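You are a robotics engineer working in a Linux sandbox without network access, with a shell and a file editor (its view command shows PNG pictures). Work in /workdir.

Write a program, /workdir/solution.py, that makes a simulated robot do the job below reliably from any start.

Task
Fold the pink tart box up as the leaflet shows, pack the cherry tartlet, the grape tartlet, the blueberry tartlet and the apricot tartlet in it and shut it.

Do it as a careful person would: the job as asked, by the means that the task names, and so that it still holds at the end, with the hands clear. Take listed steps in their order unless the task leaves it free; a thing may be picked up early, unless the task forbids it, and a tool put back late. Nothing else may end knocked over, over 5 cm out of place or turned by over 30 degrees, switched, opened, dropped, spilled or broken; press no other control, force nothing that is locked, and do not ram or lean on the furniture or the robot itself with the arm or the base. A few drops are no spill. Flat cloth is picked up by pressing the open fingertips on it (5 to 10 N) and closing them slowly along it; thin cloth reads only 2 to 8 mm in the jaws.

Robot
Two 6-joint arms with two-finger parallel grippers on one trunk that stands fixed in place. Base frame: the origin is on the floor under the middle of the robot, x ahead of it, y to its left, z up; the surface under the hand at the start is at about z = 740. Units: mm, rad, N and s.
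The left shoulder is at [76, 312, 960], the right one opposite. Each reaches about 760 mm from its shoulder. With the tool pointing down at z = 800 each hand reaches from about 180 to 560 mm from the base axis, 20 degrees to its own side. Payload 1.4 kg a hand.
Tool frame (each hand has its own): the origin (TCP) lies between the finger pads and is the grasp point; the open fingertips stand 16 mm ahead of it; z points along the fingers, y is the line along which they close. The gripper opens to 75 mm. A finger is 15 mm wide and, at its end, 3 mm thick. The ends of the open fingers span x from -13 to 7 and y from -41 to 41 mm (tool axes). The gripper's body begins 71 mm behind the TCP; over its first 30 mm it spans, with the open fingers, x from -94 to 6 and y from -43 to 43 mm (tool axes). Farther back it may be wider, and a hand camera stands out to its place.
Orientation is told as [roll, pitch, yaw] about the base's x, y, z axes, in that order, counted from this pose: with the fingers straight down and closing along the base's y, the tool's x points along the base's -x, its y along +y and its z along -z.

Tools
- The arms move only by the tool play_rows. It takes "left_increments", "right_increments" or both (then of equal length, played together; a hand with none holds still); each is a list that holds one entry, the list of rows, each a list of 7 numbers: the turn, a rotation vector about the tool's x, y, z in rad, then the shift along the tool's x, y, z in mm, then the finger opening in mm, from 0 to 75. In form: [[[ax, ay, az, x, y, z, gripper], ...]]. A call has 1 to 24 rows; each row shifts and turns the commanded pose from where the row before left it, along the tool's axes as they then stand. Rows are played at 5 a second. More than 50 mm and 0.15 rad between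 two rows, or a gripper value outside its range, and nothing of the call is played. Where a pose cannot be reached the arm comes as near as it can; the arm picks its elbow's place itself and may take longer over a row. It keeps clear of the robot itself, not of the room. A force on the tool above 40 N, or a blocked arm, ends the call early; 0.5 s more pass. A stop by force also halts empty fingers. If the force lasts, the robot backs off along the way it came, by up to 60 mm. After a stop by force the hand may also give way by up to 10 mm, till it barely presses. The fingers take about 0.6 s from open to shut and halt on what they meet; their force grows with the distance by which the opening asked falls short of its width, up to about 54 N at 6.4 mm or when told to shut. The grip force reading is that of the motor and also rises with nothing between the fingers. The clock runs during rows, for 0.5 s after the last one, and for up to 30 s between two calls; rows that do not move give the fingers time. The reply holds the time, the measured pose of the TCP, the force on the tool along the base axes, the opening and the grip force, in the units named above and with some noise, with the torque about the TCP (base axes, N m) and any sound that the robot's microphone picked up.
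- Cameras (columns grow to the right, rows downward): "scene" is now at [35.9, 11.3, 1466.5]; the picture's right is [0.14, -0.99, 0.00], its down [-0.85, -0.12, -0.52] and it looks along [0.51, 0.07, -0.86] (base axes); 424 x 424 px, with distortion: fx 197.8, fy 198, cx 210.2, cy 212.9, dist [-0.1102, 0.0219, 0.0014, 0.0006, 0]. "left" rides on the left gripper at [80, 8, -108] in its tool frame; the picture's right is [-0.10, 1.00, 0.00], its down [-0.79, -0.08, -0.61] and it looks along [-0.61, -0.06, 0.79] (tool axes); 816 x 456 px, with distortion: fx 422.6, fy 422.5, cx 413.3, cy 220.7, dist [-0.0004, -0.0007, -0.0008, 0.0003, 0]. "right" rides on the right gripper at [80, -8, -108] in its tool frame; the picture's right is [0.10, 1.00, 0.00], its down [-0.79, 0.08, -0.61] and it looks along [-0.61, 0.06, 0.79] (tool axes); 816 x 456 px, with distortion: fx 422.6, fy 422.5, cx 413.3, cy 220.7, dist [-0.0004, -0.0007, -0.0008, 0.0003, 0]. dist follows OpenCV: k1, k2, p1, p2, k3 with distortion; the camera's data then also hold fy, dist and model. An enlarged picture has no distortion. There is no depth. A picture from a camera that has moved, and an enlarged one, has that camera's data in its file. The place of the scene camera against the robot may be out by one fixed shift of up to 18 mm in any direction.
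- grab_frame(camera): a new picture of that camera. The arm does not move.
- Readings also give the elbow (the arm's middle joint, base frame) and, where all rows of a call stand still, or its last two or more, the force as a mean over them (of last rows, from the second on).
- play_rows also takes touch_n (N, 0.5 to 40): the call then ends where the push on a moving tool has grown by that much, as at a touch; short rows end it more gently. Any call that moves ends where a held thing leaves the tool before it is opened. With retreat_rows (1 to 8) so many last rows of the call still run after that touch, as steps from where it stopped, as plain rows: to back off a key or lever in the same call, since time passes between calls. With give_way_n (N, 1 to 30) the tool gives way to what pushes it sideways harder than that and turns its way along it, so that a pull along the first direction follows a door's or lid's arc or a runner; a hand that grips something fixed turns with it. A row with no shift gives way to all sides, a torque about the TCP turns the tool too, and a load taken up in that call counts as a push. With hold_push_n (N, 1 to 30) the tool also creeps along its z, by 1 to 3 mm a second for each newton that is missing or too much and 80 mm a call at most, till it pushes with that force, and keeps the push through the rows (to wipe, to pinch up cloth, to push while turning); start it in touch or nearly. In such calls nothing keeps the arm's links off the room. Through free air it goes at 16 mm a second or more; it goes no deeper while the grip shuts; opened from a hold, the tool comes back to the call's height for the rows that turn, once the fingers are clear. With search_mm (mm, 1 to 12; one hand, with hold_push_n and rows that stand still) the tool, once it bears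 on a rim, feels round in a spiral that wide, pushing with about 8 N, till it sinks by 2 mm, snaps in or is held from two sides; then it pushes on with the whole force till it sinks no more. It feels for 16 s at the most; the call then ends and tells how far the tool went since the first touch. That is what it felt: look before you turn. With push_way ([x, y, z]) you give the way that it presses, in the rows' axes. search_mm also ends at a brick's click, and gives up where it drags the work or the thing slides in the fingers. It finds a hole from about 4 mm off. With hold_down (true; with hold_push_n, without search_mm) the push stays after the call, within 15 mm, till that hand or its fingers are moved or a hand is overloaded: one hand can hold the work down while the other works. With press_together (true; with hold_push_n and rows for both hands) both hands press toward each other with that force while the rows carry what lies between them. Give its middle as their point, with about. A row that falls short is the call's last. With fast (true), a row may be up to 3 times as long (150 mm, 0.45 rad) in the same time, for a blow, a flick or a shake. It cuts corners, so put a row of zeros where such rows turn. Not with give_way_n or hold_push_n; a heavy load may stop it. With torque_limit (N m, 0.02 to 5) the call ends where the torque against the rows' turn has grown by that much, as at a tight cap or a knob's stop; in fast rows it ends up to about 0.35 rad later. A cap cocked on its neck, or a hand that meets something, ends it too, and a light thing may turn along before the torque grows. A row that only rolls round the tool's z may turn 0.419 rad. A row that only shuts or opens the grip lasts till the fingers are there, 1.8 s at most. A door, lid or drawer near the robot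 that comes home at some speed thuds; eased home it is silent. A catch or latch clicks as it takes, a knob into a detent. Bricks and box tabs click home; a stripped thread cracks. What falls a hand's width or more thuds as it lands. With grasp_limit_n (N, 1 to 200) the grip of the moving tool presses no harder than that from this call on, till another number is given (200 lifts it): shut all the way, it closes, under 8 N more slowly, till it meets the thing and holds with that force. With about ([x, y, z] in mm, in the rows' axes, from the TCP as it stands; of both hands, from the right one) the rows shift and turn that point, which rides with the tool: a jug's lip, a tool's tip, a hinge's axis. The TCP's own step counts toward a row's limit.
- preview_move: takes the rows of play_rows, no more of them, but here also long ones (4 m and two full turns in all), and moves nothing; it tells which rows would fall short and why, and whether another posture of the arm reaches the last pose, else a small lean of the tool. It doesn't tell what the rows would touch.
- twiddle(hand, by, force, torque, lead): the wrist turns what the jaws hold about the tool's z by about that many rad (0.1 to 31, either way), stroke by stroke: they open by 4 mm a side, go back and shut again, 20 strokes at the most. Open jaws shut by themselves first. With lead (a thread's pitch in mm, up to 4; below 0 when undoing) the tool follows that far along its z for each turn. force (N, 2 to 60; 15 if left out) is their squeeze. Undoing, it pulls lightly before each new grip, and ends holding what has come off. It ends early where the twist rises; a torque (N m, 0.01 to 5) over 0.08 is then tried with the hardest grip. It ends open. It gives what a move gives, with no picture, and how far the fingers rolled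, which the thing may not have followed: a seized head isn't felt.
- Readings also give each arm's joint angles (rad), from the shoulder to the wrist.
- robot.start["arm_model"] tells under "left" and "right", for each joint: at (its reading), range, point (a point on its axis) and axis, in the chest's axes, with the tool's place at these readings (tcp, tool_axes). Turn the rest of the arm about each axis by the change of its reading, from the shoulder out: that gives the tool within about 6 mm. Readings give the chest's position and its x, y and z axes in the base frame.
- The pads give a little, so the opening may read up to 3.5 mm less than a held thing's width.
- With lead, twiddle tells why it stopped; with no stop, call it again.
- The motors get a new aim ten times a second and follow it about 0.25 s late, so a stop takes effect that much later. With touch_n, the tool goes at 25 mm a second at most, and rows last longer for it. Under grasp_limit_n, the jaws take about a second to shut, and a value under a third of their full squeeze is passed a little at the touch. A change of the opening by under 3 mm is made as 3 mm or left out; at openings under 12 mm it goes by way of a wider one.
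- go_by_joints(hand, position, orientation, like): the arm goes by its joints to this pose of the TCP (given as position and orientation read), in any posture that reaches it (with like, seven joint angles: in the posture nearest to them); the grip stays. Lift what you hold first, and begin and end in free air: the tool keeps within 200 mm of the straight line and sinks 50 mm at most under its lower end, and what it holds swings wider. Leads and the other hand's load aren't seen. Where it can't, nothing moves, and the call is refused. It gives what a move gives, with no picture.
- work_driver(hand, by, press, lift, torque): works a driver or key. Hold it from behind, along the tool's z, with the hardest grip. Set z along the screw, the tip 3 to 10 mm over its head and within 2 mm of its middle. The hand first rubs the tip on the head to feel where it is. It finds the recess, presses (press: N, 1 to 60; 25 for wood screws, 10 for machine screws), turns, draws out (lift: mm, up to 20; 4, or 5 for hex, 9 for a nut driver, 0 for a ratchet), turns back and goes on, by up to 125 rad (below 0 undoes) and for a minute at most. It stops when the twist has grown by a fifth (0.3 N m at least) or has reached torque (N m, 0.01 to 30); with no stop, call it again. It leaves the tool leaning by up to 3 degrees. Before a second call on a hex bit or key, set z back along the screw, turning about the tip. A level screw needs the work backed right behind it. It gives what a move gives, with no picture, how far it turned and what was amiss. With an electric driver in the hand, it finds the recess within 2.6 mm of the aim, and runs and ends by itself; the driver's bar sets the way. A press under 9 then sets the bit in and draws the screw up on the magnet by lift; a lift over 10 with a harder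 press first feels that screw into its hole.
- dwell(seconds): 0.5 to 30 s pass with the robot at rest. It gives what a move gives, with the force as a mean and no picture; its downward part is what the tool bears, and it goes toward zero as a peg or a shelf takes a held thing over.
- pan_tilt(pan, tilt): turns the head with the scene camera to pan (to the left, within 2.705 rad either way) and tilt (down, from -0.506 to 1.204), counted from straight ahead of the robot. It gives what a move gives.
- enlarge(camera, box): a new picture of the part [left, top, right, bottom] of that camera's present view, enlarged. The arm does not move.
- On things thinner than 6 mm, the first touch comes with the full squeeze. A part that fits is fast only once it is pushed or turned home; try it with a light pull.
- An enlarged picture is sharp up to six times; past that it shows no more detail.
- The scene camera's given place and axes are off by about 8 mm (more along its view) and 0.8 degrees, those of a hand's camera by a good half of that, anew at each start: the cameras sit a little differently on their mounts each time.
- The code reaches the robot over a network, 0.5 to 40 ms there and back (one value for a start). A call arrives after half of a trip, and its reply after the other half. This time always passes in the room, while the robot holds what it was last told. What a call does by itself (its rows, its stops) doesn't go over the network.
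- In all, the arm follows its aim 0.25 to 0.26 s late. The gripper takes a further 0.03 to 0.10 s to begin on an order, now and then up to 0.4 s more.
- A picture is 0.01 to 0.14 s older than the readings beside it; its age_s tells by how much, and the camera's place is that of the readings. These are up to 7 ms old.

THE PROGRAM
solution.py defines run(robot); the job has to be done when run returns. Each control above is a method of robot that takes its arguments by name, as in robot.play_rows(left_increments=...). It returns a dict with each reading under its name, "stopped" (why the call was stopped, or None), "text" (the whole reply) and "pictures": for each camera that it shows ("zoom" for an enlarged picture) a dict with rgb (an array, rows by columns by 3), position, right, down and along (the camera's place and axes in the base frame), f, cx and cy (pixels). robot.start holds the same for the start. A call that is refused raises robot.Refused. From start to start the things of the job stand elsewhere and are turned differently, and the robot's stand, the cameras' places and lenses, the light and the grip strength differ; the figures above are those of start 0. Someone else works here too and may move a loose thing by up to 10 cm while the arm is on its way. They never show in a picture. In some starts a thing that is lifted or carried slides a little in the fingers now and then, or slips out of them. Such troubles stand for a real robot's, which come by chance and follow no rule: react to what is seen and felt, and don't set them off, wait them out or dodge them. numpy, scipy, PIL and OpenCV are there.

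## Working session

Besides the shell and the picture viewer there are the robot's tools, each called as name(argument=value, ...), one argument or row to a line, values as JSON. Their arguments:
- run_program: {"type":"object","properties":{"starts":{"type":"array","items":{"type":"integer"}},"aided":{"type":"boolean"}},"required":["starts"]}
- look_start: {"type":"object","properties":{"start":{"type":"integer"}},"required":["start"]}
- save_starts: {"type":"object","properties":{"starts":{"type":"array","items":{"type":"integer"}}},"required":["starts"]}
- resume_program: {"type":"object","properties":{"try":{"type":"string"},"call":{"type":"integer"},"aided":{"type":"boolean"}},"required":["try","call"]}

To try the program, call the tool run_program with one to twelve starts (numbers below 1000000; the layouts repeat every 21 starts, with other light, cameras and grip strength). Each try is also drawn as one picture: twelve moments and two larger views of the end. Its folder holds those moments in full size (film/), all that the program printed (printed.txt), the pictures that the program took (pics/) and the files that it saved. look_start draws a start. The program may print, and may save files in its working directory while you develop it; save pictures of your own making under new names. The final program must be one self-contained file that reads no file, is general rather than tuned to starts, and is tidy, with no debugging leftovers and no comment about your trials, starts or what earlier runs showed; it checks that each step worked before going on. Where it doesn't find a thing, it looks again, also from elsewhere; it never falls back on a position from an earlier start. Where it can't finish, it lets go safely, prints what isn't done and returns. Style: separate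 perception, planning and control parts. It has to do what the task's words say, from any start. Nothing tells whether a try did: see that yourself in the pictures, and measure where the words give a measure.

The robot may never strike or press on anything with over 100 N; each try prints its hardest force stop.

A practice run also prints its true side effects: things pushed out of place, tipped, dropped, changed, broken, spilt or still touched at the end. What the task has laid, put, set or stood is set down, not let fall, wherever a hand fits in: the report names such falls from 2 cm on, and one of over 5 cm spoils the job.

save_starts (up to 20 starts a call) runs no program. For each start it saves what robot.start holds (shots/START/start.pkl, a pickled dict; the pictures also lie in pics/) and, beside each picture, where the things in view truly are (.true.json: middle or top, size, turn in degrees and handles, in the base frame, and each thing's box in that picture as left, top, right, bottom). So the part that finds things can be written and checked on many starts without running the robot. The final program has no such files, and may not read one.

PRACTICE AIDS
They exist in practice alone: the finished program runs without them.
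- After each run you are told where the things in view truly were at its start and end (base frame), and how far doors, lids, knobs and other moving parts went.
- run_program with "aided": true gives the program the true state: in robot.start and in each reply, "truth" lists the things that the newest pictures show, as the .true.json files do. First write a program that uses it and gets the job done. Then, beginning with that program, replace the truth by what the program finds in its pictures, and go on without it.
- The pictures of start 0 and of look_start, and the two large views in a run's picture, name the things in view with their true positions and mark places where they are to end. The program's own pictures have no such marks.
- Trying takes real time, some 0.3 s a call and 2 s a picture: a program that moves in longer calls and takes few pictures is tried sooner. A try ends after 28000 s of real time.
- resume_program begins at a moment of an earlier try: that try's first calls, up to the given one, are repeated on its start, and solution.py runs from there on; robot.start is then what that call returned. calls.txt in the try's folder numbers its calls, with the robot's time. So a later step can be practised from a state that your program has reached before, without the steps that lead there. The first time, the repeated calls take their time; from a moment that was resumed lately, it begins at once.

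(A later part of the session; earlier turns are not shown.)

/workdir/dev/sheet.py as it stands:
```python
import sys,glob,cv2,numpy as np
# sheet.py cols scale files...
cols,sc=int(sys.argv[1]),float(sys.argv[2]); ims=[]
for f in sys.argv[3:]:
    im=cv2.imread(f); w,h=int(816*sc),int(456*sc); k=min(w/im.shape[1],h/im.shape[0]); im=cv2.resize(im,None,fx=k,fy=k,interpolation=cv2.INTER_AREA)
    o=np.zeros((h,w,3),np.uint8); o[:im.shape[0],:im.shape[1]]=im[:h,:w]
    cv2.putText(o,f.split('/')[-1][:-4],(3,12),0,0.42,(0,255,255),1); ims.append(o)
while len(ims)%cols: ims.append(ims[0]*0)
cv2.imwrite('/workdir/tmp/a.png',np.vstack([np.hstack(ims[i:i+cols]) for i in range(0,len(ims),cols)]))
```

```bash
cd /workdir; sed -n 75,175p src/a_geometry.py; sed -n 1,175p src/e_job.py
```

```text
    return np.stack([x, cross(z, x), z], 1)


def blend(a, b, share):
    """The pose that lies that share of the way from a to b."""
    rotation = a[:3, :3] @ turn(share * turn_of(a[:3, :3].T @ b[:3, :3]))
    return pose(rotation, a[:3, 3] + share * (b[:3, 3] - a[:3, 3]))


def hinge_twist(point, axis):
    """Motion (shift of the origin, turn) made by a unit turn about an axis through a point."""
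    return np.concatenate([cross(point, axis), axis], -1)


def rigid_twists(point, frame=np.eye(3)):
    """Six twists: shifts along the frame's axes, then turns about them through the point."""
    return np.vstack([np.hstack([frame.T, np.zeros((3, 3))]), hinge_twist(point[None], frame.T)])


# ======================================================================================
# The box
# ======================================================================================

CARD = 3.0
HALF_WIDTH, HALF_LENGTH = 81.5, 86.5


class Panel:
    """One stiff piece of the blank.  Its outline starts and ends on the crease it hangs from."""

    def __init__(self, name, parent, pivot, axis, outline, creases=()):
        self.name, self.parent = name, parent
        self.pivot, self.axis = vec(*pivot, CARD / 2), vec(*axis, 0)
        self.outline = np.array(outline, float)
        self.cuts = [(a, b) for i, (a, b) in enumerate(zip(self.outline, self.outline[1:])) if i not in creases]
        hull = cv2.convexHull(self.outline.astype(np.float32))[:, 0].astype(float)
        self.middle = hull.mean(0)
        normals = unit(np.roll(hull, -1, 0) - hull)[:, ::-1] * [1, -1]
        self.normals = normals * np.sign(((hull - self.middle) * normals).sum(1))[:, None]
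        self.limits = (hull * self.normals).sum(1)

    def outside(self, points):
        """How far points of the blank's plane lie outside the panel (below 0 within it)."""
        return (points[..., :2] @ self.normals.T - self.limits).max(-1)


def make_panels():
    def mirrored(half):
        return half + [(-x, y) for x, y in half[::-1]]

    panels = [
        Panel("base", None, (0, 0), (0, 0), mirrored([(81.5, -86.5), (81.5, 86.5)]), range(3)),
        Panel("front", "base", (0, 86.5), (1, 0), mirrored([(81.5, 86.5), (82.9, 92), (82.9, 136.8)]), [0, 2, 4]),
        Panel("rim", "front", (0, 135.5), (1, 0), mirrored([(78.3, 135.5), (78.3, 142.5)]), range(3)),
        Panel("inner", "rim", (0, 142.5), (1, 0),
              mirrored([(78.3, 142.5), (75.8, 189.8), (62, 189.8), (60.5, 192.7), (29, 192.7), (27.5, 189.8)])),
        Panel("back", "base", (0, -86.5), (-1, 0), mirrored([(81.7, -86.5), (81.7, -135.5)]), [1]),
        Panel("lid", "back", (0, -135.5), (-1, 0), mirrored([(77.7, -135.5), (77.7, -298.5)]), range(3)),
        Panel("flap", "lid", (0, -298.5), (-1, 0), mirrored([(72, -298.5), (61, -340)]))]
    for side, s in (("far", 1), ("near", -1)):
        def placed(points):
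            return [(s * x, y) for x, y in points]

        panels += [
            Panel(f"{side} side", "base", (s * 81.5, 0), (0, -s),
                  placed([(81.5, 84), (130.3, 84), (130.3, -84), (81.5, -84)]), [0, 2]),
            Panel(f"{side} front ear", f"{side} side", (0, 83.5), (1, 0),
                  placed([(84.6, 83.5), (84.6, 143.6), (118, 143.6), (128.4, 123.6), (128.4, 83.5)])),
            Panel(f"{side} back ear", f"{side} side", (0, -83.5), (-1, 0),
                  placed([(85, -83.5), (85, -139.4), (119, -139.4), (128.7, -119.5), (128.7, -83.5)])),
            Panel(f"{side} wing", "lid", (s * 77, 0), (0, -s),
                  placed([(77.7, -142), (85, -144), (93, -150.5), (101, -159), (109, -171), (118.3, -186.5),
                          (118.3, -276.3), (77.7, -291.5)]))]
    return {panel.name: panel for panel in panels}


PANELS = make_panels()
HINGES = [name for name in PANELS if name != "base"]
HELD_BY_TABS = ("front", "rim", "inner", "near side", "far side", "near front ear", "far front ear")

TARTLETS = ("cherry", "grape", "blueberry", "apricot")
TART_RADIUS, TART_HEIGHT, TART_TAPER, BOARD = 26.3, 19.0, 0.35, 12.0


def lineage(name):
    """The hinges that move a panel."""
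    return [] if name == "base" else lineage(PANELS[name].parent) + [name]


def fold(base, angles):
    """For each panel the pose that takes it from the flat blank to where it is."""
    poses = {"base": base}
    for name in HINGES:
        panel = PANELS[name]
        poses[name] = poses[panel.parent] @ turn_about(panel.pivot, panel.axis * angles.get(name, 0.0))
    return poses


# ======================================================================================
# The arms
# ======================================================================================


# ======================================================================================
# The job
# ======================================================================================

PARKED = {hand: pose(turn([0, -0.1, 0]) @ POINTING_DOWN, (230, s * 430, 950)) for hand, s in zip(HANDS, (1, -1))}
VIEWS = {"right": [((-90, -60, 190), (0.2, 0.05, -1), (-1, 0, 0)), ((-60, -60, 100), (0.1, 0.1, -1), (-1, 0, 0)),
                   ((-40, 0, 70), (0.3, 0.2, -1), (-0.3, -1, 0)), ((-60, -20, 70), (0.1, 0.3, -1), (-0.5, 1, 0))],
         "left": [((-70, 120, 190), (0.3, -0.4, -1), (-1, 0.3, 0)), ((-40, 100, 100), (0.3, -0.3, -1), (-1, 0.3, 0)),
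                  ((-40, 70, 70), (0.3, -0.5, -1), (0, 1, 0)), ((-60, 80, 70), (0.4, -0.3, -1), (-1, -0.4, 0))]}
WORK_PLACE, PACKING_PLACE = (397, -188), (380, -125)
SURVEYS = [at_tartlet(vec(*place), lean, heading) for place, lean, heading in (
    ((265, 240, 990), -0.05, 0), ((330, 180, 980), -0.05, -0.2), ((400, 150, 930), 0, -0.3),
    ((380, 330, 960), 0, 0), ((330, 40, 900), 0, -0.7))]
HEAD_TARGETS = ((400, -40), (400, -300), (400, 300))
SIDES, WINGS = ("near side", "far side"), ("near wing", "far wing")
FRONT_EARS, BACK_EARS = ("far front ear", "near front ear"), ("near back ear", "far back ear")

EAR_SCANS = [scan(([ear], -0.9, 1.9)) for ear in FRONT_EARS + BACK_EARS]
LID_SCAN = [scan((["lid"], 1.05, 1.68), (["flap"], 0.85, 1.9))]
LOCKED = dict.fromkeys(("front", "rim", "inner"), np.pi / 2)

# What the head looks at to check a task: a point on the box's long axis, a radius round it, and the creases to scan.
AT_BASE = 20, 190, []
AT_SIDES = 0, 190, [scan(([side], 0, 2)) for side in SIDES] + EAR_SCANS
AT_EARS = 0, 180, EAR_SCANS
AT_FRONT = 10, 180, [scan((["front"], 0, 1.06), (["rim", "inner"], 0.03, 1.25)) + [LOCKED]] + EAR_SCANS[2:]
AT_BACK_EARS = -30, 170, EAR_SCANS[2:]
AT_WINGS = -190, 190, [scan(([crease], 0, 2)) for crease in (*WINGS, "flap")]
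AT_LID = -70, 230, [scan((["back"], 0.03, 1.65), (["lid"], -0.04, 1.65))]
AT_WHOLE = -70, 260, []


class Job:
    def __init__(self, robot):
        self.motion = Motion(robot)
        self.arms, self.tracker = self.motion.arms, self.motion.tracker
        self.eyes = Eyes(robot, self.arms, self.tracker)
        self.loose, self.packed, self.vacated = {}, {}, []
        self.calibrated, self.rim_pressed = set(), False

    def tasks(self):
        """Each task's words, its action, the test that it is done, and the view that this test goes by."""
        def above(angle, *creases):
            return min(self.angle(crease) for crease in creases) > angle

        return [
            ("lay the blank ready", self.get_ready, lambda: len(self.calibrated) == 2, AT_BASE),
            ("raise the side walls", self.raise_sides, lambda: above(1.47, *SIDES), AT_SIDES),
            ("turn in the front ears", self.turn_front_ears, lambda: above(1.2, *FRONT_EARS), AT_EARS),
            ("raise the front wall", self.raise_front, lambda: above(0.65, "front"), AT_FRONT),
            ("lock the front wall", self.lock_front, lambda: self.rim_pressed and self.tracker.is_locked(), AT_FRONT),
            ("turn in the back ears", self.turn_back_ears, lambda: above(1.2, *BACK_EARS), AT_BACK_EARS),
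            ("fold the flap and wings", self.fold_wings, lambda: above(0.88, "flap") and above(1.5, *WINGS), AT_WINGS),
            ("raise the back wall", self.raise_back, lambda: above(0.3, "back"), AT_LID),
            ("pack the tartlets", self.pack_all, lambda: len(self.packed) == len(TARTLETS), AT_WHOLE),
            ("shut the lid", self.shut, lambda: self.angle("back", "lid") > 3.05, AT_LID)]

    def attempt(self, words, act, *arguments):
        """Returns whether an action ran to its end; if not, the hands are taken off the work."""
        try:
            act(*arguments)
        except (Failed, ValueError) as trouble:
            print(f"Trying to {words}: {trouble}.")
            self.withdraw()
            return False
        return True

    def carry_out(self, words, act, is_done, view):
        for _ in range(4):
            if is_done():
                return
            self.attempt(words, act)
            if not any(self.attempt("check the box", self.survey, view) for _ in range(3)):
                raise Failed("the box could not be checked")
        if not is_done():
            raise Failed("it did not work in four tries")

    # ---- common moves and looks ----

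    def at(self, place, z, x, point=TIP):
        return pointing(self.tracker.box(), place, z, x, point)

    def angle(self, *creases):
        return sum(self.tracker.angles()[crease] for crease in creases)

    def is_parked(self, hand):
        return np.linalg.norm(self.motion.aim(hand)[:3, 3] - PARKED[hand][:3, 3]) < 50

    def park(self, hand):
        if not self.is_parked(hand):
            top = np.vstack(outlines(self.tracker.panels()))[:, 2].max() - TABLE
            self.motion.travel(hand, PARKED[hand], clear=np.clip(top + 20, 75, 190 if hand == "right" else 110))

    def recover(self, hand):
        """After a move that was cut short: let go, rise, and make the commanded pose known again."""
        self.motion.get_clear(hand, min(WIDEST, self.arms[hand].opening + 20))

    def withdraw(self):
        """Take both hands off the work; one that holds it down goes last."""
        for hand in sorted(HANDS, key=lambda hand: self.arms[hand].push.any()):
            if not self.is_parked(hand):
                self.recover(hand)
        self.tracker.disturb(10, 0.06)

    def look(self, hand, scans=()):
        if self.eyes.look(hand, scans) < 0.55:
            raise Failed("the box does not look as expected")

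    def survey(self, view):
        """With both hands out of the way, look at the box from the head."""
        for hand in HANDS:
            self.park(hand)
        self.tracker.disturb(4, 0.03)
        if self.eyes.wide is None or self.eyes.look_from_head(*view) < 0.65:
            self.find_box(view)
        for crease in HELD_BY_TABS if self.tracker.is_locked() else ():
            self.tracker.expect(crease, np.pi / 2, 0.012)

    def find_box(self, view):
        for target in HEAD_TARGETS:
            self.eyes.turn_head(target)
            if (self.eyes.find_box() and self.eyes.look_from_head(-70, 300, view[2]) > 0.4
                    and self.eyes.look_from_head(*view) > 0.55):
                return
        raise Failed("the box was not found")

    # ---- getting ready ----

    def get_ready(self):
        for hand in HANDS:
            self.motion.jump(hand, self.motion.posture(hand, PARKED[hand]))
        self.find_box(AT_BASE)
        self.calibrate("right")
        self.slide_blank(WORK_PLACE)
        self.park("right")
        self.calibrate("left")

    def calibrate(self, hand):
        """Learn an arm's errors from several views of the box."""
        for k, view in enumerate(VIEWS[hand]):
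            self.motion.travel(hand, self.at(*view), WIDEST)
            self.look(hand) if k else self.eyes.check_mount(hand)
        self.calibrated.add(hand)

    def is_near(self, goal, within):
        return max(np.linalg.norm(self.tracker.box()[:2, 3] - goal), 180 * abs(self.tracker.get("box")[5])) < within

    def slide_blank(self, goal, within=10):
        """Draw the flat box over the table by two fingertips pressed on its base."""
        motion = self.motion
        for attempt in range(6):
            if self.is_near(goal, within * (1 if attempt < 3 else 2)):
                return
            way, twist = vec(*goal, TABLE) - self.tracker.box()[:3, 3], np.clip(-self.tracker.get("box")[5], -0.5, 0.5)
            first, above = (self.at((0, -62, z), -EZ, -EX) for z in (3, 14))
            last = pose(position=1.25 * way + 4 * unit(way)) @ turn_about(self.tracker.box()[:3, 3], EZ * twist) @ first
            motion.travel("right", above, WIDEST)
            motion.move("right", Step(first, speed=30), Step(first, push=-8 * EZ, rows=3),
                        Step(first, push=4 * unit(way) - 9 * EZ),
                        Step(last, push=5 * unit(way) - 9 * EZ, speed=70, rows=2))
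            self.let_go("right")
            self.park("right")
            self.find_box(AT_BASE)
        raise Failed("the box could not be drawn into reach")

    def move_box(self, goal, within):
        """Move the box by one of its raised side walls."""
        motion = self.motion
        for attempt in range(4):
            if self.is_near(goal, within * (1 if attempt < 2 else 2)):
                return
            self.park("left")
            box, there = self.tracker.box(), pose(position=(*goal, TABLE))
```

```bash
cd /workdir; for d in runs/08[5-7]* runs/090*; do [ -f $d/out.txt ] || continue; echo -n "${d#runs/} "; awk '/^== CP.*pack/{p=1} p&&/^slope/{s=1; printf "n=%d %s | ",g,$0; g=0} p&&/guide_flap/{g++; last=$0} s&&/^  look/{sub(/^  look#[0-9]+ l/,""); sub(/ score/,""); printf "%s || ",$0; s=0; k++; if(k>1) exit}' $d/out.txt | cut -c1-220; echo; done | grep -v '^$'
```

```text
085_start102 n=2 slope 0.11629475746836294 True |  0.91 75 err(3,9,0) flap=104/87! || 
085_start105 n=3 slope 0.1953137001798801 True |  0.83 95c err(-2,-3,1) flap=23/91! || n=1 slope 0.15898734104168497 False |  0.65 53c err(-2,-4,-0) lid=66/87! flap=104/91! || 
085_start107 n=3 slope 0.009845515082157811 True |  0.91 83 err(9,2,0) flap=104/88! || 
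085_start108 n=3 slope 0.2183768924474804 True |  0.85 61c err(-8,-0,-0) flap=104/92! || 
085_start74 n=3 slope 0.119076257724413 True |  0.90 75 err(-6,-5,0) flap=104/86! || 
085_start90 n=4 slope 0.2305260128771099 True |  0.88 74 err(4,2,-0) lid=76/81 flap=8/91! || n=1 slope 0.27468060558438373 False |  0.93 92 err(4,2,-1) back=92/86 lid=66/72! flap=60/63 || 
085_start96 n=4 slope 0.24997927488388572 False |  0.73 74c err(1,8,1) lid=66/74! flap=77/61! || n=4 slope 0.219779130024039 True |  0.87 62c err(0,7,1) lid=77/81 flap=104/91! || 
085_start99 n=4 slope 0.22177103144632856 True |  0.77 62c err(9,2,0) lid=77/81 flap=104/91! || 
086_start109 n=5 slope 0.21290372426684903 True |  0.82 64c err(8,0,1) lid=77/81 flap=105/91! || 
086_start110 n=2 slope 0.12138789708837233 True |  0.98 85 err(5,-6,0) lid=92/92 flap=105/88! || 
086_start111 n=4 slope 0.20344742912545596 True |  0.86 66c err(7,-1,-0) lid=79/82 flap=105/92! || 
086_start112 
086_start114 n=3 slope 0.22371080112853323 True |  0.82 63c err(-7,0,0) lid=77/82 flap=105/91! || 
086_start116 n=3 slope 0.20256594130756617 True |  0.49 49c err(-1,-3,0) lid=81/84 flap=103/91! || 
086_start117 n=3 slope 0.20781427112769627 True |  0.89 74 err(2,9,1) lid=84/86 flap=105/91! || 
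086_start123 n=3 slope 0.20872589732800328 True |  0.88 72c err(3,-3,-0) lid=92/86 flap=105/91! || 
087_start112 n=3 slope 0.223 True |  0.76 61c err(5,-1,1) lid=78/81 flap=105/91! || 
087_start126 n=3 slope -0.035 True |  0.93 83 err(-2,-4,-1) lid=84/92! flap=105/88! || 
087_start127 n=3 slope -0.026 True |  0.99 85 err(3,-1,0) lid=92/92 flap=53/88! || 
087_start129 n=4 slope 0.224 True |  0.82 64c err(-3,-2,0) lid=77/80 flap=105/91! || 
087_start130 n=2 slope 0.108 True |  0.91 91 err(7,4,-0) lid=83/94! flap=105/86! || 
087_start131 n=3 slope -0.007 True |  0.95 77 err(9,1,-0) lid=92/92 flap=105/88! || 
087_start132 n=3 slope 0.216 True |  0.84 65c err(-2,8,-0) lid=81/84 flap=105/92! || 
087_start135 n=5 slope 0.240 False |  0.82 71c err(-4,3,0) lid=81/84 flap=105/92! || 
087_start136 n=2 slope 0.081 True |  0.94 90 err(6,4,0) lid=84/94! flap=105/85! || 
087_start138 n=4 slope 0.221 True |  0.80 64c err(6,10,0) lid=77/81 flap=105/91! || 
087_start141 n=3 slope 0.216 True |  0.82 66c err(8,-1,-0) lid=81/84 flap=105/91! || 
087_start144 n=5 slope 0.215 True |  0.81 64c err(0,-2,-1) lid=77/80 flap=105/91! NBE=86/90 || 
090_start158 n=2 slope 0.067 True |  0.90 85c err(-5,-6,-0) lid=83/93! flap=105/87! || 
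090_start161 n=5 slope 0.238 False |  0.85 68c err(-1,-4,0) lid=78/81 flap=105/91! NBE=86/90 || n=2 slope 0.212 False |  0.93 95c err(1,-3,-0) lid=68/74! flap=55/58 || 
090_start166 n=5 slope 0.198 True |  0.90 62 err(4,0,1) lid=78/82 flap=105/91! || 
090_start167 n=2 slope 0.080 True |  0.86 65c err(-3,-4,-2) lid=92/93 flap=105/87! || 
090_start173 n=2 slope 0.199 True |  0.87 92c err(3,2,0) lid=82/88 flap=105/90! || 
090_start20 n=5 slope 0.211 True |  0.76 81c err(-1,-10,1) lid=76/79 flap=59/63 || n=5 slope 0.305 False |  0.62 48c err(-3,-9,0) back=90/64! lid=59/59 flap=105/18! || 
```

```bash
cd /workdir; for d in runs/087_start1{12,26,29,30,35,36,38,44} runs/090_start1{58,61,66}; do echo "${d#runs/}"; awk '/^== CP.*pack/{p=1} p&&/follow_both/{l=$0} p&&/guide_flap/&&!n++{print l} p&&/guide_flap/{print} /^slope/{exit}' $d/out.txt | sed -E 's/^#[0-9]+ [a-z_]+ l\[[-0-9]+ /l[/; s/\]\[[-0-9 ]+\]/]/; s/ g[0-9]+\/[0-9]+//g' | cut -c1-130; done; sed -n 1,75p src/c_planning.py
```

```text
087_start112
l[76 55] e[-1 -1 -1] F[-5 6 -1] r[1 2 95] e[1 -1 0] F[0 0 5] | (376,-125,1)y1 lid=69 flap=104 
l[78 54] e[-3 0 -2] F[4 -1 -2] r[1 8 86] e[1 1 -2] F[-2 -4 8] | lid=73 flap=106 
l[78 53] e[-3 -1 -2] F[4 -2 -2] r[0 7 84] e[0 -1 3] F[-2 -6 16] | flap=108 
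l[78 54] e[-3 -3 -2] F[4 -2 -3] r[0 6 76] e[0 -5 2] F[-1 -7 17] | lid=80 flap=106 
087_start126
l[75 57] e[1 -2 1] F[4 -2 -1] r[1 1 94] e[1 -2 -1] F[-1 -0 1] | (390,-121,1)y0 back=86 lid=71 flap=102 
l[81 56] e[0 3 -1] F[-5 4 -1] r[-2 5 85] e[-2 -2 -2] F[-4 -4 6] | (390,-122,1)y0 lid=75 flap=99 
l[81 55] e[1 2 -1] F[1 0 1] r[-2 7 82] e[-2 -2 1] F[1 -2 6] | back=88 flap=102 
l[76 61] e[5 -6 6] F[4 -4 -2] r[-23 -0 50] e[-23 -11 -24] F[1 -1 4] | (380,-127,1)y1 lid=95 flap=85 
087_start129
l[76 55] e[-2 -1 -0] F[-2 5 1] r[0 4 96] e[0 1 2] F[-0 -2 4] | (393,-125,1)y0 flap=103 
l[77 52] e[-2 -1 -4] F[-7 5 -0] r[-4 6 85] e[-4 -0 -2] F[0 -1 7] | (392,-125,1)y0 lid=76 flap=105 
l[77 52] e[-2 -2 -4] F[0 -1 -1] r[-4 6 79] e[-4 -3 -2] F[0 -4 12] | (392,-126,1)y0 lid=79 flap=107 
l[76 52] e[-3 -5 -4] F[3 -2 -1] r[-4 6 78] e[-4 -5 3] F[-1 -6 19] | (392,-125,1)y0 
l[76 52] e[-2 -8 -4] F[4 -3 -3] r[-4 6 76] e[-4 -6 7] F[-2 -6 22] | 
087_start130
l[78 57] e[-2 1 1] F[-3 6 1] r[1 1 93] e[1 -2 -2] F[2 -2 5] | (372,-134,1)y-1 lid=71 flap=98 
l[80 55] e[-1 2 -1] F[-4 6 0] r[1 4 86] e[1 -3 -1] F[-0 -1 8] | lid=75 flap=102 
l[79 55] e[-2 0 -1] F[-1 1 0] r[-10 5 65] e[-10 -4 -16] F[1 -2 5] | (367,-139,1)y-2 lid=88 flap=90 
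087_start135
l[76 55] e[-1 -1 -1] F[-4 6 0] r[-0 3 94] e[-0 -0 -0] F[-1 -2 4] | flap=104 
l[76 52] e[-2 -2 -4] F[5 -0 -2] r[1 5 86] e[1 -2 -2] F[1 -0 6] | lid=75 flap=108 
l[77 52] e[-2 -3 -4] F[5 -3 -4] r[0 6 84] e[0 -3 3] F[0 -4 12] | lid=76 
l[77 51] e[-2 -4 -4] F[5 -2 -3] r[0 5 80] e[0 -6 6] F[-2 -4 18] | lid=78 
l[77 52] e[-2 -7 -4] F[6 -4 -4] r[0 6 79] e[0 -6 9] F[-2 -6 22] | 
l[78 52] e[-1 -10 -4] F[7 -5 -5] r[0 6 78] e[0 -6 11] F[-4 -8 23] | flap=108 
087_start136
l[75 57] e[1 -2 1] F[1 1 -0] r[3 4 94] e[3 1 -1] F[-4 -2 4] | (379,-129,1)y0 lid=67 flap=109 
l[79 54] e[-3 1 -1] F[-4 4 -2] r[-0 7 86] e[-0 0 -1] F[-3 -3 9] | lid=71 flap=107 
l[80 55] e[0 1 -1] F[1 -0 -0] r[-12 5 62] e[-12 -4 -19] F[1 -0 3] | (372,-133,1)y-1 lid=89 flap=89 
087_start138
l[77 56] e[-1 -0 -0] F[-4 7 -1] r[0 4 95] e[0 1 1] F[-1 -4 6] | flap=105 
l[79 53] e[-1 1 -3] F[-6 5 -1] r[-0 5 87] e[-0 -2 -0] F[-0 -1 8] | lid=73 flap=107 
l[80 53] e[0 1 -3] F[0 -0 -2] r[-1 7 86] e[-1 -2 5] F[-3 -6 15] | 
l[80 54] e[0 -1 -2] F[3 -2 -5] r[-2 5 77] e[-2 -5 3] F[-2 -5 17] | (375,-136,1)y-2 front=89 lid=81 
l[81 54] e[0 -4 -2] F[3 -1 -5] r[-2 5 76] e[-2 -6 6] F[-3 -7 21] | 
087_start144
l[79 57] e[-0 2 1] F[1 3 3] r[-1 3 94] e[-1 -1 -1] F[-2 -1 6] | front=90 flap=104 
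l[77 52] e[-5 -0 -3] F[4 2 -1] r[-1 4 84] e[-1 -2 -3] F[1 -3 8] | front=89 lid=74 flap=106 
l[77 52] e[-5 -2 -4] F[4 -1 -1] r[-1 4 81] e[-1 -5 1] F[-2 -6 15] | lid=76 flap=108 
l[77 52] e[-5 -4 -4] F[4 -1 -3] r[-2 4 78] e[-2 -7 4] F[-1 -7 20] | lid=79 
l[77 52] e[-5 -7 -4] F[3 -1 -2] r[-2 4 77] e[-2 -8 7] F[-2 -7 23] | 
l[76 52] e[-6 -11 -3] F[5 -3 -3] r[-2 5 75] e[-2 -8 9] F[-3 -10 26] | lid=80 
090_start158
l[80 56] e[0 3 -0] F[-3 6 1] r[-0 4 95] e[-0 1 0] F[-2 -3 2] | (392,-122,1)y0 flap=97 
l[79 56] e[1 1 -0] F[0 4 2] r[-0 6 86] e[-0 -0 -1] F[-1 -2 8] | front=90 lid=74 flap=104 
l[74 58] e[2 -5 2] F[1 -0 1] r[-14 3 61] e[-14 -6 -20] F[0 -0 2] | (385,-131,1)y0 front=89 lid=90 flap=89 
090_start161
l[78 56] e[-0 2 -0] F[-2 7 2] r[-1 4 93] e[-1 1 -1] F[-1 -3 6] | lid=66 flap=104 
l[77 51] e[-2 -1 -4] F[4 1 -0] r[0 6 88] e[0 -0 0] F[0 -4 8] | lid=72 flap=109 
l[77 52] e[-2 -2 -4] F[3 -1 -5] r[0 5 80] e[0 -4 -0] F[1 -4 13] | lid=78 flap=108 
l[77 52] e[-1 -4 -4] F[4 -2 -4] r[0 4 79] e[0 -6 5] F[0 -7 17] | 
l[77 52] e[-1 -7 -4] F[4 -2 -3] r[0 4 79] e[0 -7 9] F[-3 -7 22] | 
l[77 52] e[-1 -10 -4] F[4 -3 -4] r[0 4 77] e[0 -8 11] F[-3 -8 24] | lid=80 
090_start166
l[80 56] e[-1 3 -0] F[-4 6 -1] r[-0 2 94] e[-0 -2 -1] F[-2 -2 3] | (371,-125,1)y-1 flap=101 
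l[77 52] e[-4 -1 -4] F[5 1 -0] r[0 5 86] e[0 -2 -2] F[0 -5 10] | lid=73 flap=107 
l[77 52] e[-3 -2 -4] F[2 1 -1] r[1 5 84] e[1 -4 3] F[-1 -7 19] | 
l[77 52] e[-4 -4 -4] F[4 -1 -2] r[-0 4 78] e[-0 -7 4] F[-3 -8 22] | lid=79 
l[77 52] e[-4 -7 -4] F[5 -1 -3] r[0 4 76] e[0 -7 7] F[-2 -9 24] | 
l[77 52] e[-4 -11 -4] F[7 -3 -2] r[-1 4 74] e[-1 -8 7] F[-5 -10 26] | lid=81 


# ======================================================================================
# Planning
# ======================================================================================

CREASE_STRENGTH = 1.2e-3
WIDEST = 75.0
LEVEL, SLIDING = -0.03, 0.92


class Step:
    """A waypoint: the tool's true pose, the opening, the force to push with, and the speed (mm/s) to get there."""

    def __init__(self, tool, opening=None, push=(0, 0, 0), speed=100.0, rows=1, point=TIP, twist=(0, 0, 0)):
        self.tool, self.opening, self.speed, self.rows, self.point = tool, opening, speed, rows, point
        self.push = np.r_[push, twist + cross(tool[:3, :3] @ (point - TIP), vec(*push)) / 1000]


def pointing(frame, place, z, x, point=TIP):
    """The pose that has a point of the tool at a place, with the tool's axes as given, all in a frame."""
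    rotation = axes(z, x)
    return frame @ pose(rotation, np.asarray(place, float) - rotation @ point)


def subdivided(stages, pieces):
    """The rows of a table, with each gap between them cut into that many pieces."""
    places = np.linspace(0, len(stages) - 1, (len(stages) - 1) * pieces + 1)
    return np.array([np.interp(places, range(len(stages)), column) for column in stages.T]).T


def rest_after(bend):
    """The angle to which a crease springs back from a bend."""
    return 0.6 * max(bend - 0.3, 0.0)


def bend_for(rest):
    return min(rest / 0.6 + 0.3, np.pi)


def crease_moment(crease, bend, rest):
    """N m that hold a crease at a bend."""
    length = np.linalg.norm(PANELS[crease].outline[0] - PANELS[crease].outline[-1])
    return CREASE_STRENGTH * length * np.clip((bend - rest) / (bend_for(rest) - rest), 0, 1)


def in_steps(openings, first):
    """Openings changed only by steps that the gripper makes."""
    made = []
    for opening in openings:
        if abs(opening - first) > 1.5:
            first += np.sign(opening - first) * max(abs(opening - first), 3.1)
        first = float(np.clip(first, 0, WIDEST))
        made.append(first)
    return made


def widest_foot(width, rest):
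    """How far inside a crease one fingertip can stand while the other clears the panel's edge."""
    return min(WIDEST - 4.5 - width * np.cos(rest) - CARD / 2 * np.sin(rest), width + 7)


def plan_tilt(width, rest, foot, steepest):
    """Rows of (tilt, opening) of a hand that lifts a low panel whose edge sticks to the pad."""
    tilts = np.linspace(LEVEL, min(steepest, 0.64), 5)[1:]
    slants = np.arcsin(np.minimum((width * np.sin(rest) + foot * np.sin(tilts) - 2 * tilts) / width, 1))
    return [(tilt, foot * np.cos(tilt) + width * np.cos(slant)) for tilt, slant in zip(tilts, slants) if slant < 1.15]


def plan_fold(width, rest, foot, bend, steepest, highest):
    """Rows of (tilt, opening, angle of the panel, lever) that fold a raised panel towards the foot, up to a bend.

    At first the panel's edge sticks to the pad and the hand tilts with it, up to the steepest tilt.  Once the panel
    stands steeply enough to the pad, it slides up it until the two lie flush, at the highest tilt at most;
    from there on the fingertip presses its face.
```

```bash
cd /workdir; awk '/^== CP.*raise the back/{p=1} p' runs/090_start167/out.txt | grep -v '^#' | cut -c1-150 | head -42; grep -n "def \|^class " src/b_perception.py
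```

```text
== CP 487 t=834 raise the back wall | (394,-194,1)y-5 NS=90 FS=89 NFE=90 NBE=86 FBE=93 back=33 flap=62 NW=97 FW=90 
  look#501 r 0.91 308 err(5,3,-1) 
  tarts#503 h g[430 124 776]e[0 0 5] c[418  40 776]e[-1  1  5] a[330 137 779]e[-1  0  8] b[319  53 778]e[-1  1  7]
  grasp cherry [ 0.24 -0.63 -1.45]
  tarts#505 l c[420  31 768]e[ 1 -8 -3]
  tarts#509 l c[418  33 768]e[-1 -6 -3]
  held 45.9 2.9 [417.0, 37.0, 762.0] inbox[ 40. 167.  22.] tilt0
  look#517 l 0.41 32c err(5,3,-1) 
  look#520 h 0.87 335c err(3,2,-0) 
  look#521 h 0.89 346 err(3,2,-0) 
  down [408.0, -92.0, 787.0] inbox[31. 38. 47.] tilt1
  down [409.0, -91.0, 765.0] inbox[32. 39. 25.] tilt2
  look#528 l 0.64 56c err(-1,3,1) 
  tarts#528 l c[412 -98 762]e[ 2 -6  0]
  set [410.0, -92.0, 753.0] inbox[33. 38. 13.] tilt0
  grasp grape [ 0.   -0.44 -0.81]
  tarts#530 l g[429 121 770]e[-1 -3 -1]
  tarts#534 l g[428 121 769]e[-2 -3 -2]
  held 47.6 2.2 [430.0, 123.0, 762.0] inbox[ 53. 253.  22.] tilt0
  look#540 l 0.78 170c err(10,-25,0) 
Carrying the grape tartlet: the left arm cannot reach [ 350. -125.  788.].
Carrying the grape tartlet: the left arm cannot reach [ 350. -125.  829.].
  down [431.0, 124.0, 788.0] inbox[ 54. 254.  48.] tilt0
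  down [432.0, 123.0, 765.0] inbox[ 55. 253.  25.] tilt1
  look#550 l 0.76 45c err(2,2,1) 
  tarts#550 l g[432 119 771]e[-1 -4  0]
  set [433.0, 123.0, 762.0] inbox[ 56. 253.  22.] tilt0
  grasp grape [ 0.   -0.45 -0.65]
  tarts#552 l g[432 118 770]e[-1 -5 -1]
  tarts#556 l g[430 120 768]e[-3 -3 -3]
  held 47.6 1.6 [432.0, 123.0, 762.0] inbox[ 55. 253.  22.] tilt0
  look#564 l 0.75 189c err(10,-27,0) 
Carrying the grape tartlet: the left arm cannot reach [ 349. -127.  788.].
Carrying the grape tartlet: the left arm cannot reach [ 349. -127.  829.].
  down [434.0, 122.0, 787.0] inbox[ 57. 252.  47.] tilt1
  down [435.0, 121.0, 763.0] inbox[ 58. 251.  23.] tilt1
  look#577 l 0.82 51c err(2,2,1) 
  tarts#577 l g[435 117 771]e[-1 -4  0]
  set [436.0, 121.0, 762.0] inbox[ 59. 251.  22.] tilt0
  grasp grape [ 0.   -0.45 -0.65]
  tarts#579 l g[435 117 770]e[-1 -4 -1]
  tarts#583 l g[434 118 770]e[-2 -3 -1]
7:def scan(*ranges):
15:class Camera:
18:    def __init__(self, picture):
27:    def project(self, points):
38:    def slopes(self, points):
43:    def shows(self, pixels, border=3):
48:def sample(image, pixels, order=1):
52:def image_normals(slopes, tangents, outward):
58:def find_drops(image, pixels, normals, reach, blocked=None):
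74:def points_along(a, b, spacing, inset=1.5):
81:def make_edge_points():
95:def make_bounds():
113:def moved_by(creases):
118:def first_hits(placed, eye, points):
131:def visible_edges(poses, camera, wanted):
156:def outlines(poses, names=PANELS):
161:def finger_edges(opening):
176:def glare(rgb):
181:def pinkness(rgb):
194:def card_odds(rgb, pink, blocked):
201:def robot_shapes(tool, joints, opening):
203:    def block(xs, ys, zs):
219:def paint_shapes(camera, shapes):
230:def paint_panels(camera, poses, names):
234:def top_pixels(camera, corner, size, scale, height=TABLE):
240:def top_view(camera, pixels):
244:def find_box(camera, blocked, near, angles, yaws):
274:def find_tartlets(camera, blocked, middle, span):
286:    def mean(image, where):
311:def fit_tartlet(camera, blocked, guess):
347:class Tracker:
350:    def __init__(self, chains):
364:    def get(self, *key):
369:    def box(self):
373:    def angles(self):
376:    def panels(self):
379:    def is_locked(self):
383:    def arm_errors(self, hand, q):
390:    def links(self, hand, q):
395:    def solve(self, hand, goal, near):
401:    def mount(self, hand):
407:    def place(self, camera, source, q=None):
421:    def reset(self, index, value, spread):
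426:    def expect(self, crease, angle, spread):
429:    def disturb(self, shift, twist, by=(0, 0, 0)):
438:    def arm_moved(self, hand, q):
449:    def update(self, measure, reaches):
468:    def see_fingers(self, camera, hand, opening):
473:        def measure(reach):
486:    def edges_in_view(self, camera, poses, blocked, panels):
494:    def align(self, camera, pink, blocked, panels):
514:    def choose(self, camera, pink, blocked, candidates):
530:    def see_box(self, camera, source, q, pink, blocked, ignore=()):
536:        def measure(reach):
561:    def explain(self, camera, source, q, pink, blocked, scans, coarse):
577:class Eyes:
580:    def __init__(self, robot, arms, tracker):
584:    def turn_head(self, point):
587:    def find_box(self):
597:    def zoom(self, point, radius):
606:    def hand_view(self, hand):
612:    def robot_mask(self, camera, source):
620:    def fit(self, camera, source, scans=()):
639:    def look(self, hand, scans=()):
642:    def look_from_head(self, along, radius, scans=()):
646:    def see_tartlets(self, source, middle, span, with_box=False):
652:    def check_mount(self, hand):
```

```bash
cd /workdir; R=runs/090_start167; python3 dev/sheet.py 2 0.75 $R/o0517_left.jpg $R/o0540_left.jpg $R/o0528_left.jpg $R/o0719_left.jpg; sed -n 345,656p src/b_perception.py
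```

```text
class Tracker:
    """Kalman filter over the arms' and cameras' errors and the box's place and crease angles."""

    def __init__(self, chains):
        self.chains = chains
        spreads = {"head": [12] * 3 + [0.012] * 3, "box": [20, 20, 0.1, 0.0005, 0.0005, 0.05],
                   "creases": [0.002] * len(HINGES)}
        for hand in HANDS:
            spreads.update({(hand, "joints"): [0.03] * 6, (hand, "wobble"): WOBBLE,
                            (hand, "base"): [8, 8, 5, 0.015, 0.015, 0.002], (hand, "mount"): [4] * 3 + [0.007] * 3})
        ends = np.cumsum([len(spread) for spread in spreads.values()])
        self.part = {key: np.arange(end - len(spread), end) for (key, spread), end in zip(spreads.items(), ends)}
        self.cov = np.diag(np.concatenate(list(spreads.values())) ** 2)
        self.x = np.zeros(len(self.cov))
        self.x[self.part["box"][2]] = TABLE
        self.seen_at = {hand: np.zeros(6) for hand in HANDS}

    def get(self, *key):
        return self.x[self.part[key if len(key) > 1 else key[0]]]

    # ---- what is believed ----

    def box(self):
        values = self.get("box")
        return pose(turn(EZ * values[5]) @ turn([*values[3:5], 0]), values[:3])

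    def angles(self):
        return dict(zip(HINGES, self.get("creases")))

    def panels(self):
        return fold(self.box(), self.angles())

    def is_locked(self):
        """Whether the tabs hold the front wall: without them it springs back from upright."""
        return self.angles()["front"] > 1.35

    def arm_errors(self, hand, q):
        """The arm's true base pose, and what to add to its joint readings near posture q."""
        base = self.get(hand, "base")
        lasting = np.exp(-np.linalg.norm(q - self.seen_at[hand]) / WOBBLE_REACH)
        return (pose(position=base[:3]) @ turn_about(self.chains[hand].points[0], base[3:]),
                self.get(hand, "joints") + lasting * self.get(hand, "wobble"))

    def links(self, hand, q):
        base, offsets = self.arm_errors(hand, q)
        tool, points, directions = self.chains[hand].links(q + offsets)
        return base @ tool, apply(base, points), directions @ base[:3, :3].T

    def solve(self, hand, goal, near):
        """Joint readings at which the tool truly stands at a pose, and the miss."""
        base, offsets = self.arm_errors(hand, near)
        q, miss = self.chains[hand].solve(np.linalg.inv(base) @ goal, near + offsets)
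        return q - self.arm_errors(hand, q - offsets)[1], miss

    def mount(self, hand):
        s = 1 if hand == "left" else -1
        error = self.get(hand, "mount")
        rotation = axes((-0.609, -0.06 * s, 0.791), (-0.097 * s, 0.995, 0))
        return pose(turn(error[3:]) @ rotation, vec(80, 8 * s, -108) + error[:3])

    def place(self, camera, source, q=None):
        """Set a camera's pose to the believed one; return the filter's entries that move it, and their twists."""
        if source == "head":
            error = self.get("head")
            camera.pose = pose(position=error[:3]) @ turn_about(camera.given[:3, 3], error[3:]) @ camera.given
            return self.part["head"], rigid_twists(camera.pose[:3, 3])
        tool, points, directions = self.links(source, q)
        camera.pose = tool @ self.mount(source)
        joints = hinge_twist(points, directions)
        return (np.concatenate([self.part[source, key] for key in ("joints", "wobble", "base", "mount")]),
                np.vstack([joints, joints, rigid_twists(points[0]), rigid_twists(camera.pose[:3, 3], tool[:3, :3])]))

    # ---- what has been done ----

    def reset(self, index, value, spread):
        self.x[index] = value
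        self.cov[index, :] = self.cov[:, index] = 0
        self.cov[index, index] = np.square(spread)

    def expect(self, crease, angle, spread):
        self.reset(self.part["creases"][HINGES.index(crease)], angle, spread)

    def disturb(self, shift, twist, by=(0, 0, 0)):
        """Allow for what a hand may have done to the box, and to those raised panels that nothing holds."""
        index = self.part["box"][[0, 1, 5]]
        self.x[index] += by
        self.cov[index, index] += np.square([shift, shift, twist])
        held = HELD_BY_TABS if self.is_locked() else ()
        for index, (crease, angle) in zip(self.part["creases"], self.angles().items()):
            self.cov[index, index] += 0.025 ** 2 * (abs(angle) > 0.1 and crease not in held)

    def arm_moved(self, hand, q):
        lasting = np.exp(-np.linalg.norm(q - self.seen_at[hand]) / WOBBLE_REACH) * 0.9
        index = self.part[hand, "wobble"]
        self.x[index] *= lasting
        self.cov[index, :] *= lasting
        self.cov[:, index] *= lasting
        self.cov[index, index] += (1 - lasting ** 2) * WOBBLE ** 2
        self.seen_at[hand] = q.copy()

    # ---- what is seen ----

    def update(self, measure, reaches):
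        """Iterated, robust update.  Returns which rows fit.

        measure(reach) gives rows of (jacobian, miss, spread, weight) from edges sought that many pixels away.
        """
        prior, information = self.x.copy(), np.linalg.inv(self.cov)
        for reach in reaches:
            jacobian, miss, spread, weight = measure(reach)
            step = np.zeros_like(prior)
            for scale in (max(1.0, reach / 2), max(1.0, reach / 4), max(1.0, reach / 8)):
                left = (miss - jacobian @ step) / spread
                weights = weight / (spread * scale) ** 2 / (1 + (left / (1.5 * scale)) ** 2) ** 2
                total = information + jacobian.T @ (jacobian * weights[:, None])
                step = np.linalg.solve(total, jacobian.T @ (weights * miss) - information @ (self.x - prior))
            self.x = self.x + step
        self.cov = np.linalg.inv(total)
        self.cov = (self.cov + self.cov.T) / 2
        return (np.abs(miss - jacobian @ step) < 2.5 * spread) & (weight > 0)

    def see_fingers(self, camera, hand, opening):
        """Find how the hand's camera sits from the outline of its own fingers."""
        darkness = -cv2.GaussianBlur(camera.rgb.astype(np.float32).mean(2), (0, 0), 0.7)
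        points, along, outward = finger_edges(opening)

        def measure(reach):
            camera.pose = self.mount(hand)
            slopes = camera.slopes(points)
            normals = image_normals(slopes, along, outward)
            miss, drop = find_drops(darkness, camera.project(points), normals, np.full(len(points), reach))
            pull = np.einsum("ni,nij->nj", normals, slopes)
            jacobian = np.zeros((len(points), len(self.x)))
            lines = np.hstack([pull, cross(points, pull)])
            jacobian[:, self.part[hand, "mount"]] = -lines @ rigid_twists(camera.pose[:3, 3]).T
            return jacobian, miss, np.full(len(points), 0.5), 0.5 * (drop > 15)

        self.update(measure, (35, 25, 15, 8, 4, 2, 2))

    def edges_in_view(self, camera, poses, blocked, panels):
        """Of the chosen panels' edge points that the camera sees: index, place, pixel, normal, slopes and depth."""
        index, points, along, outward = visible_edges(poses, camera, panels[EDGE_PANEL])
        pixels = camera.project(points)
        keep = sample(blocked, pixels, 0) == 0
        slopes, depth = camera.slopes(points[keep]), (points[keep] - camera.pose[:3, 3]) @ camera.pose[:3, 2]
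        return index[keep], points[keep], pixels[keep], image_normals(slopes, along[keep], outward[keep]), slopes, depth

    def align(self, camera, pink, blocked, panels):
        """Move the box, by some 3 cm at most, to where the edges of these panels best part the pink from the rest."""
        _, points, _, outward = visible_edges(self.panels(), camera, panels[EDGE_PANEL])
        if len(points) < 10:
            return
        middle, few = points.mean(0), slice(None, None, len(points) // 120 + 1)
        shifts, found = 3.0 * (np.indices((21, 21, 1)).reshape(3, -1).T - (10, 10, 0)), []
        for twist in np.arange(-0.15, 0.151, 0.025):
            turned = turn_about(middle, EZ * twist)
            inner, outer = (camera.project(apply(turned, (points + way * outward)[few]) + shifts[:, None])
                            for way in (-2.5, 2.5))
            gains = np.clip((sample(pink, inner, 0) - sample(pink, outer, 0)) / 18, 0, 1) - 0.3
            gains = gains * camera.shows(inner) * (1 - sample(blocked, outer, 0))
            scores = gains.sum(1) - 0.1 * np.linalg.norm(shifts, axis=1)
            place = apply(turned, self.box()[:3, 3]) + shifts[scores.argmax()]
            found.append((scores.max() - 20 * abs(twist), twist, *place))
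        _, twist, *place = max(found)
        way = (place - self.box()[:3, 3])[:2]
        self.disturb(3 + 0.3 * np.linalg.norm(way), 0.02 + 0.3 * abs(twist), (*way, twist))

    def choose(self, camera, pink, blocked, candidates):
        """Of several settings of some creases, the one whose area and edges the picture bears out best."""
        moved, scores = moved_by(candidates[0]), []
        names, poses, angles = np.array(list(PANELS)), self.panels(), self.angles()
        scale = np.linalg.norm(np.vstack(outlines(poses, names[moved])).mean(0) - camera.pose[:3, 3]) / camera.focal[0]
        odds = card_odds(camera.rgb, pink, blocked | paint_panels(camera, poses, names[~moved]))
        for candidate in candidates:
            poses = fold(self.box(), {**angles, **candidate})
            area = odds[paint_panels(camera, poses, names[moved]) > 0].sum() * scale ** 2
            index, _, pixels, normals, _, depth = self.edges_in_view(camera, poses, blocked, moved)
            reach = 0.8 + 0.9 * camera.focal[0] / depth
            drop = find_drops(pink, pixels, normals, reach, blocked)[1] if len(index) else np.zeros(0)
            surprise = sum(abs(angle - angles[crease]) for crease, angle in candidate.items())
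            scores.append(area / 25 + (np.clip(drop / 18, 0, 1) - 0.4).sum() - 2 * surprise)
        return candidates[int(np.argmax(scores))]

    def see_box(self, camera, source, q, pink, blocked, ignore=()):
        """Fit the box's edges in a picture.  Returns how many edge points fit, and how many are in view."""
        cap = np.ones(len(self.x))
        cap[self.part["creases"]] = np.minimum(0.08 / np.sqrt(np.diag(self.cov)[self.part["creases"]]), 1)
        doubt, wanted = self.cov * np.outer(cap, cap), ~moved_by(ignore)

        def measure(reach):
            entries, twists = self.place(camera, source, q)
            poses = self.panels()
            index, points, pixels, normals, slopes, depth = self.edges_in_view(camera, poses, blocked, wanted)
            jacobian = np.zeros((len(index), len(self.x)))
            if len(index) == 0:
                return jacobian, depth, depth, depth
            pull = np.einsum("ni,nij->nj", normals, slopes)
            lines = np.hstack([pull, cross(points, pull)])
            creases = np.array([hinge_twist(apply(poses[name], PANELS[name].pivot),
                                            poses[name][:3, :3] @ PANELS[name].axis) for name in HINGES])
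            jacobian[:, entries] = -lines @ twists.T
            jacobian[:, self.part["box"]] = lines @ rigid_twists(poses["base"][:3, 3]).T
            jacobian[:, self.part["creases"]] = lines @ creases.T * MOVED_BY[EDGE_PANEL[index]]
            spread = np.hypot(0.4, np.where(EDGE_IS_CREASE[index], 0.6, 0.25) * camera.focal[0] / depth)
            unsure = np.sqrt(np.einsum("ni,ij,nj->n", jacobian, doubt, jacobian))
            miss, drop = find_drops(pink, pixels, normals, np.minimum(3 * unsure + 3 * spread, reach + spread), blocked)
            found = drop > 6
            crowd = np.bincount(EDGE_ID[index], found)[EDGE_ID[index]]
            return jacobian, miss, spread, found / (1 + crowd / 4)

        fits = self.update(measure, (70, 45, 30, 20, 12, 7, 4, 2, 2))
        self.place(camera, source, q)
        return fits.sum(), len(fits)

    def explain(self, camera, source, q, pink, blocked, scans, coarse):
        """Like see_box, but first the box is roughly aligned, if asked for, and each scan's best setting is taken."""
        unknown = [crease for scan in scans for crease in scan[0]]
        self.place(camera, source, q)
        if coarse:
            self.align(camera, pink, blocked, ~moved_by(unknown))
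        if scans:
            doubt = self.cov.copy()
            self.see_box(camera, source, q, pink, blocked, unknown)
            self.cov = doubt
        for scan in scans:
            for crease, angle in self.choose(camera, pink, blocked, scan).items():
                self.expect(crease, angle, 0.25)
        return self.see_box(camera, source, q, pink, blocked)


class Eyes:
    """Takes the pictures and keeps the tracker up to date with them."""

    def __init__(self, robot, arms, tracker):
        self.robot, self.arms, self.tracker = robot, arms, tracker
        self.wide, self.carrying = None, False

    def turn_head(self, point):
        self.robot.pan_tilt(pan=float(np.arctan2(point[1], point[0])), tilt=1.05)

    def find_box(self):
        """Look for the box all over the table.  Returns whether it was found."""
        self.wide, tracker = Camera(self.robot.grab_frame(camera="scene")["pictures"]["scene"]), self.tracker
        tracker.place(self.wide, "head")
        yaws = np.radians(np.arange(-180, 180, 4))
        place, score = find_box(self.wide, self.robot_mask(self.wide, "head"), (400, -150), tracker.angles(), yaws)
        if score > 0.45:
            tracker.reset(tracker.part["box"][[0, 1, 5]], place, [15, 15, 0.05])
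        return score > 0.45

    def zoom(self, point, radius):
        """The head's enlarged view of what lies within a radius of a point."""
        half = max(36, radius * self.wide.focal[0] / ((point - self.wide.pose[:3, 3]) @ self.wide.pose[:3, 2]))
        middle = np.clip(self.wide.project(point), half, len(self.wide.rgb) - 1 - half)
        box = [int(v) for v in (*(middle - half), *(middle + half))]
        camera = Camera(self.robot.enlarge(camera="scene", box=box)["pictures"]["zoom"])
        self.tracker.place(camera, "head")
        return camera

    def hand_view(self, hand):
        camera = Camera(self.robot.grab_frame(camera=hand)["pictures"][hand])
        self.tracker.arm_moved(hand, self.arms[hand].q)
        self.tracker.place(camera, hand, self.arms[hand].q)
        return camera

    def robot_mask(self, camera, source):
        """Where the arms, and a tartlet that the left one carries, are in a picture."""
        shapes = [(apply(self.tracker.links("left", self.arms["left"].q)[0], [(0, 0, 8)]), 34)] if self.carrying else []
        for hand, arm in self.arms.items():
            own = robot_shapes(*self.tracker.links(hand, arm.q)[:2], arm.opening)
            shapes += own if hand != source else own[:1] + own[-2:]
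        return paint_shapes(camera, shapes)

    def fit(self, camera, source, scans=()):
        """Update the box from a picture.  Each scan lists the possible settings of creases whose angles are open.

        Returns the share of the edges in view that fit; where that is too small, nothing is changed.
        """
        tracker, q = self.tracker, None if source == "head" else self.arms[source].q
        before, blocked, outcomes = (tracker.x, tracker.cov), self.robot_mask(camera, source), []
        for coarse in (False, True):
            for pink in pinkness(camera.rgb):
                tracker.x, tracker.cov = (values.copy() for values in before)
                fitting, seen = tracker.explain(camera, source, q, pink, blocked, scans, coarse)
                outcomes.append((2 * fitting - seen - 10 * coarse, fitting, seen, (tracker.x, tracker.cov)))
            _, fitting, seen, after = max(outcomes, key=lambda outcome: outcome[0])
            if fitting >= 0.88 * seen:
                break
        tracker.x, tracker.cov = after if fitting > 0.5 * seen + 4 else before
        tracker.place(camera, source, q)
        return fitting / seen if seen >= 25 else float(source != "head")

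    def look(self, hand, scans=()):
        return self.fit(self.hand_view(hand), hand, scans)

    def look_from_head(self, along, radius, scans=()):
        """Look at what lies within a radius of a point on the box's long axis."""
        return self.fit(self.zoom(apply(self.tracker.box(), (0, along, 20)), radius), "head", scans)

    def see_tartlets(self, source, middle, span, with_box=False):
        camera = self.zoom(middle, span) if source == "head" else self.hand_view(source)
        if with_box:
            self.fit(camera, source)
        return find_tartlets(camera, self.robot_mask(camera, source), middle, span)

    def check_mount(self, hand):
        camera = self.hand_view(hand)
        self.tracker.see_fingers(camera, hand, self.arms[hand].opening)
        self.tracker.place(camera, hand, self.arms[hand].q)
        return self.fit(camera, hand)
```

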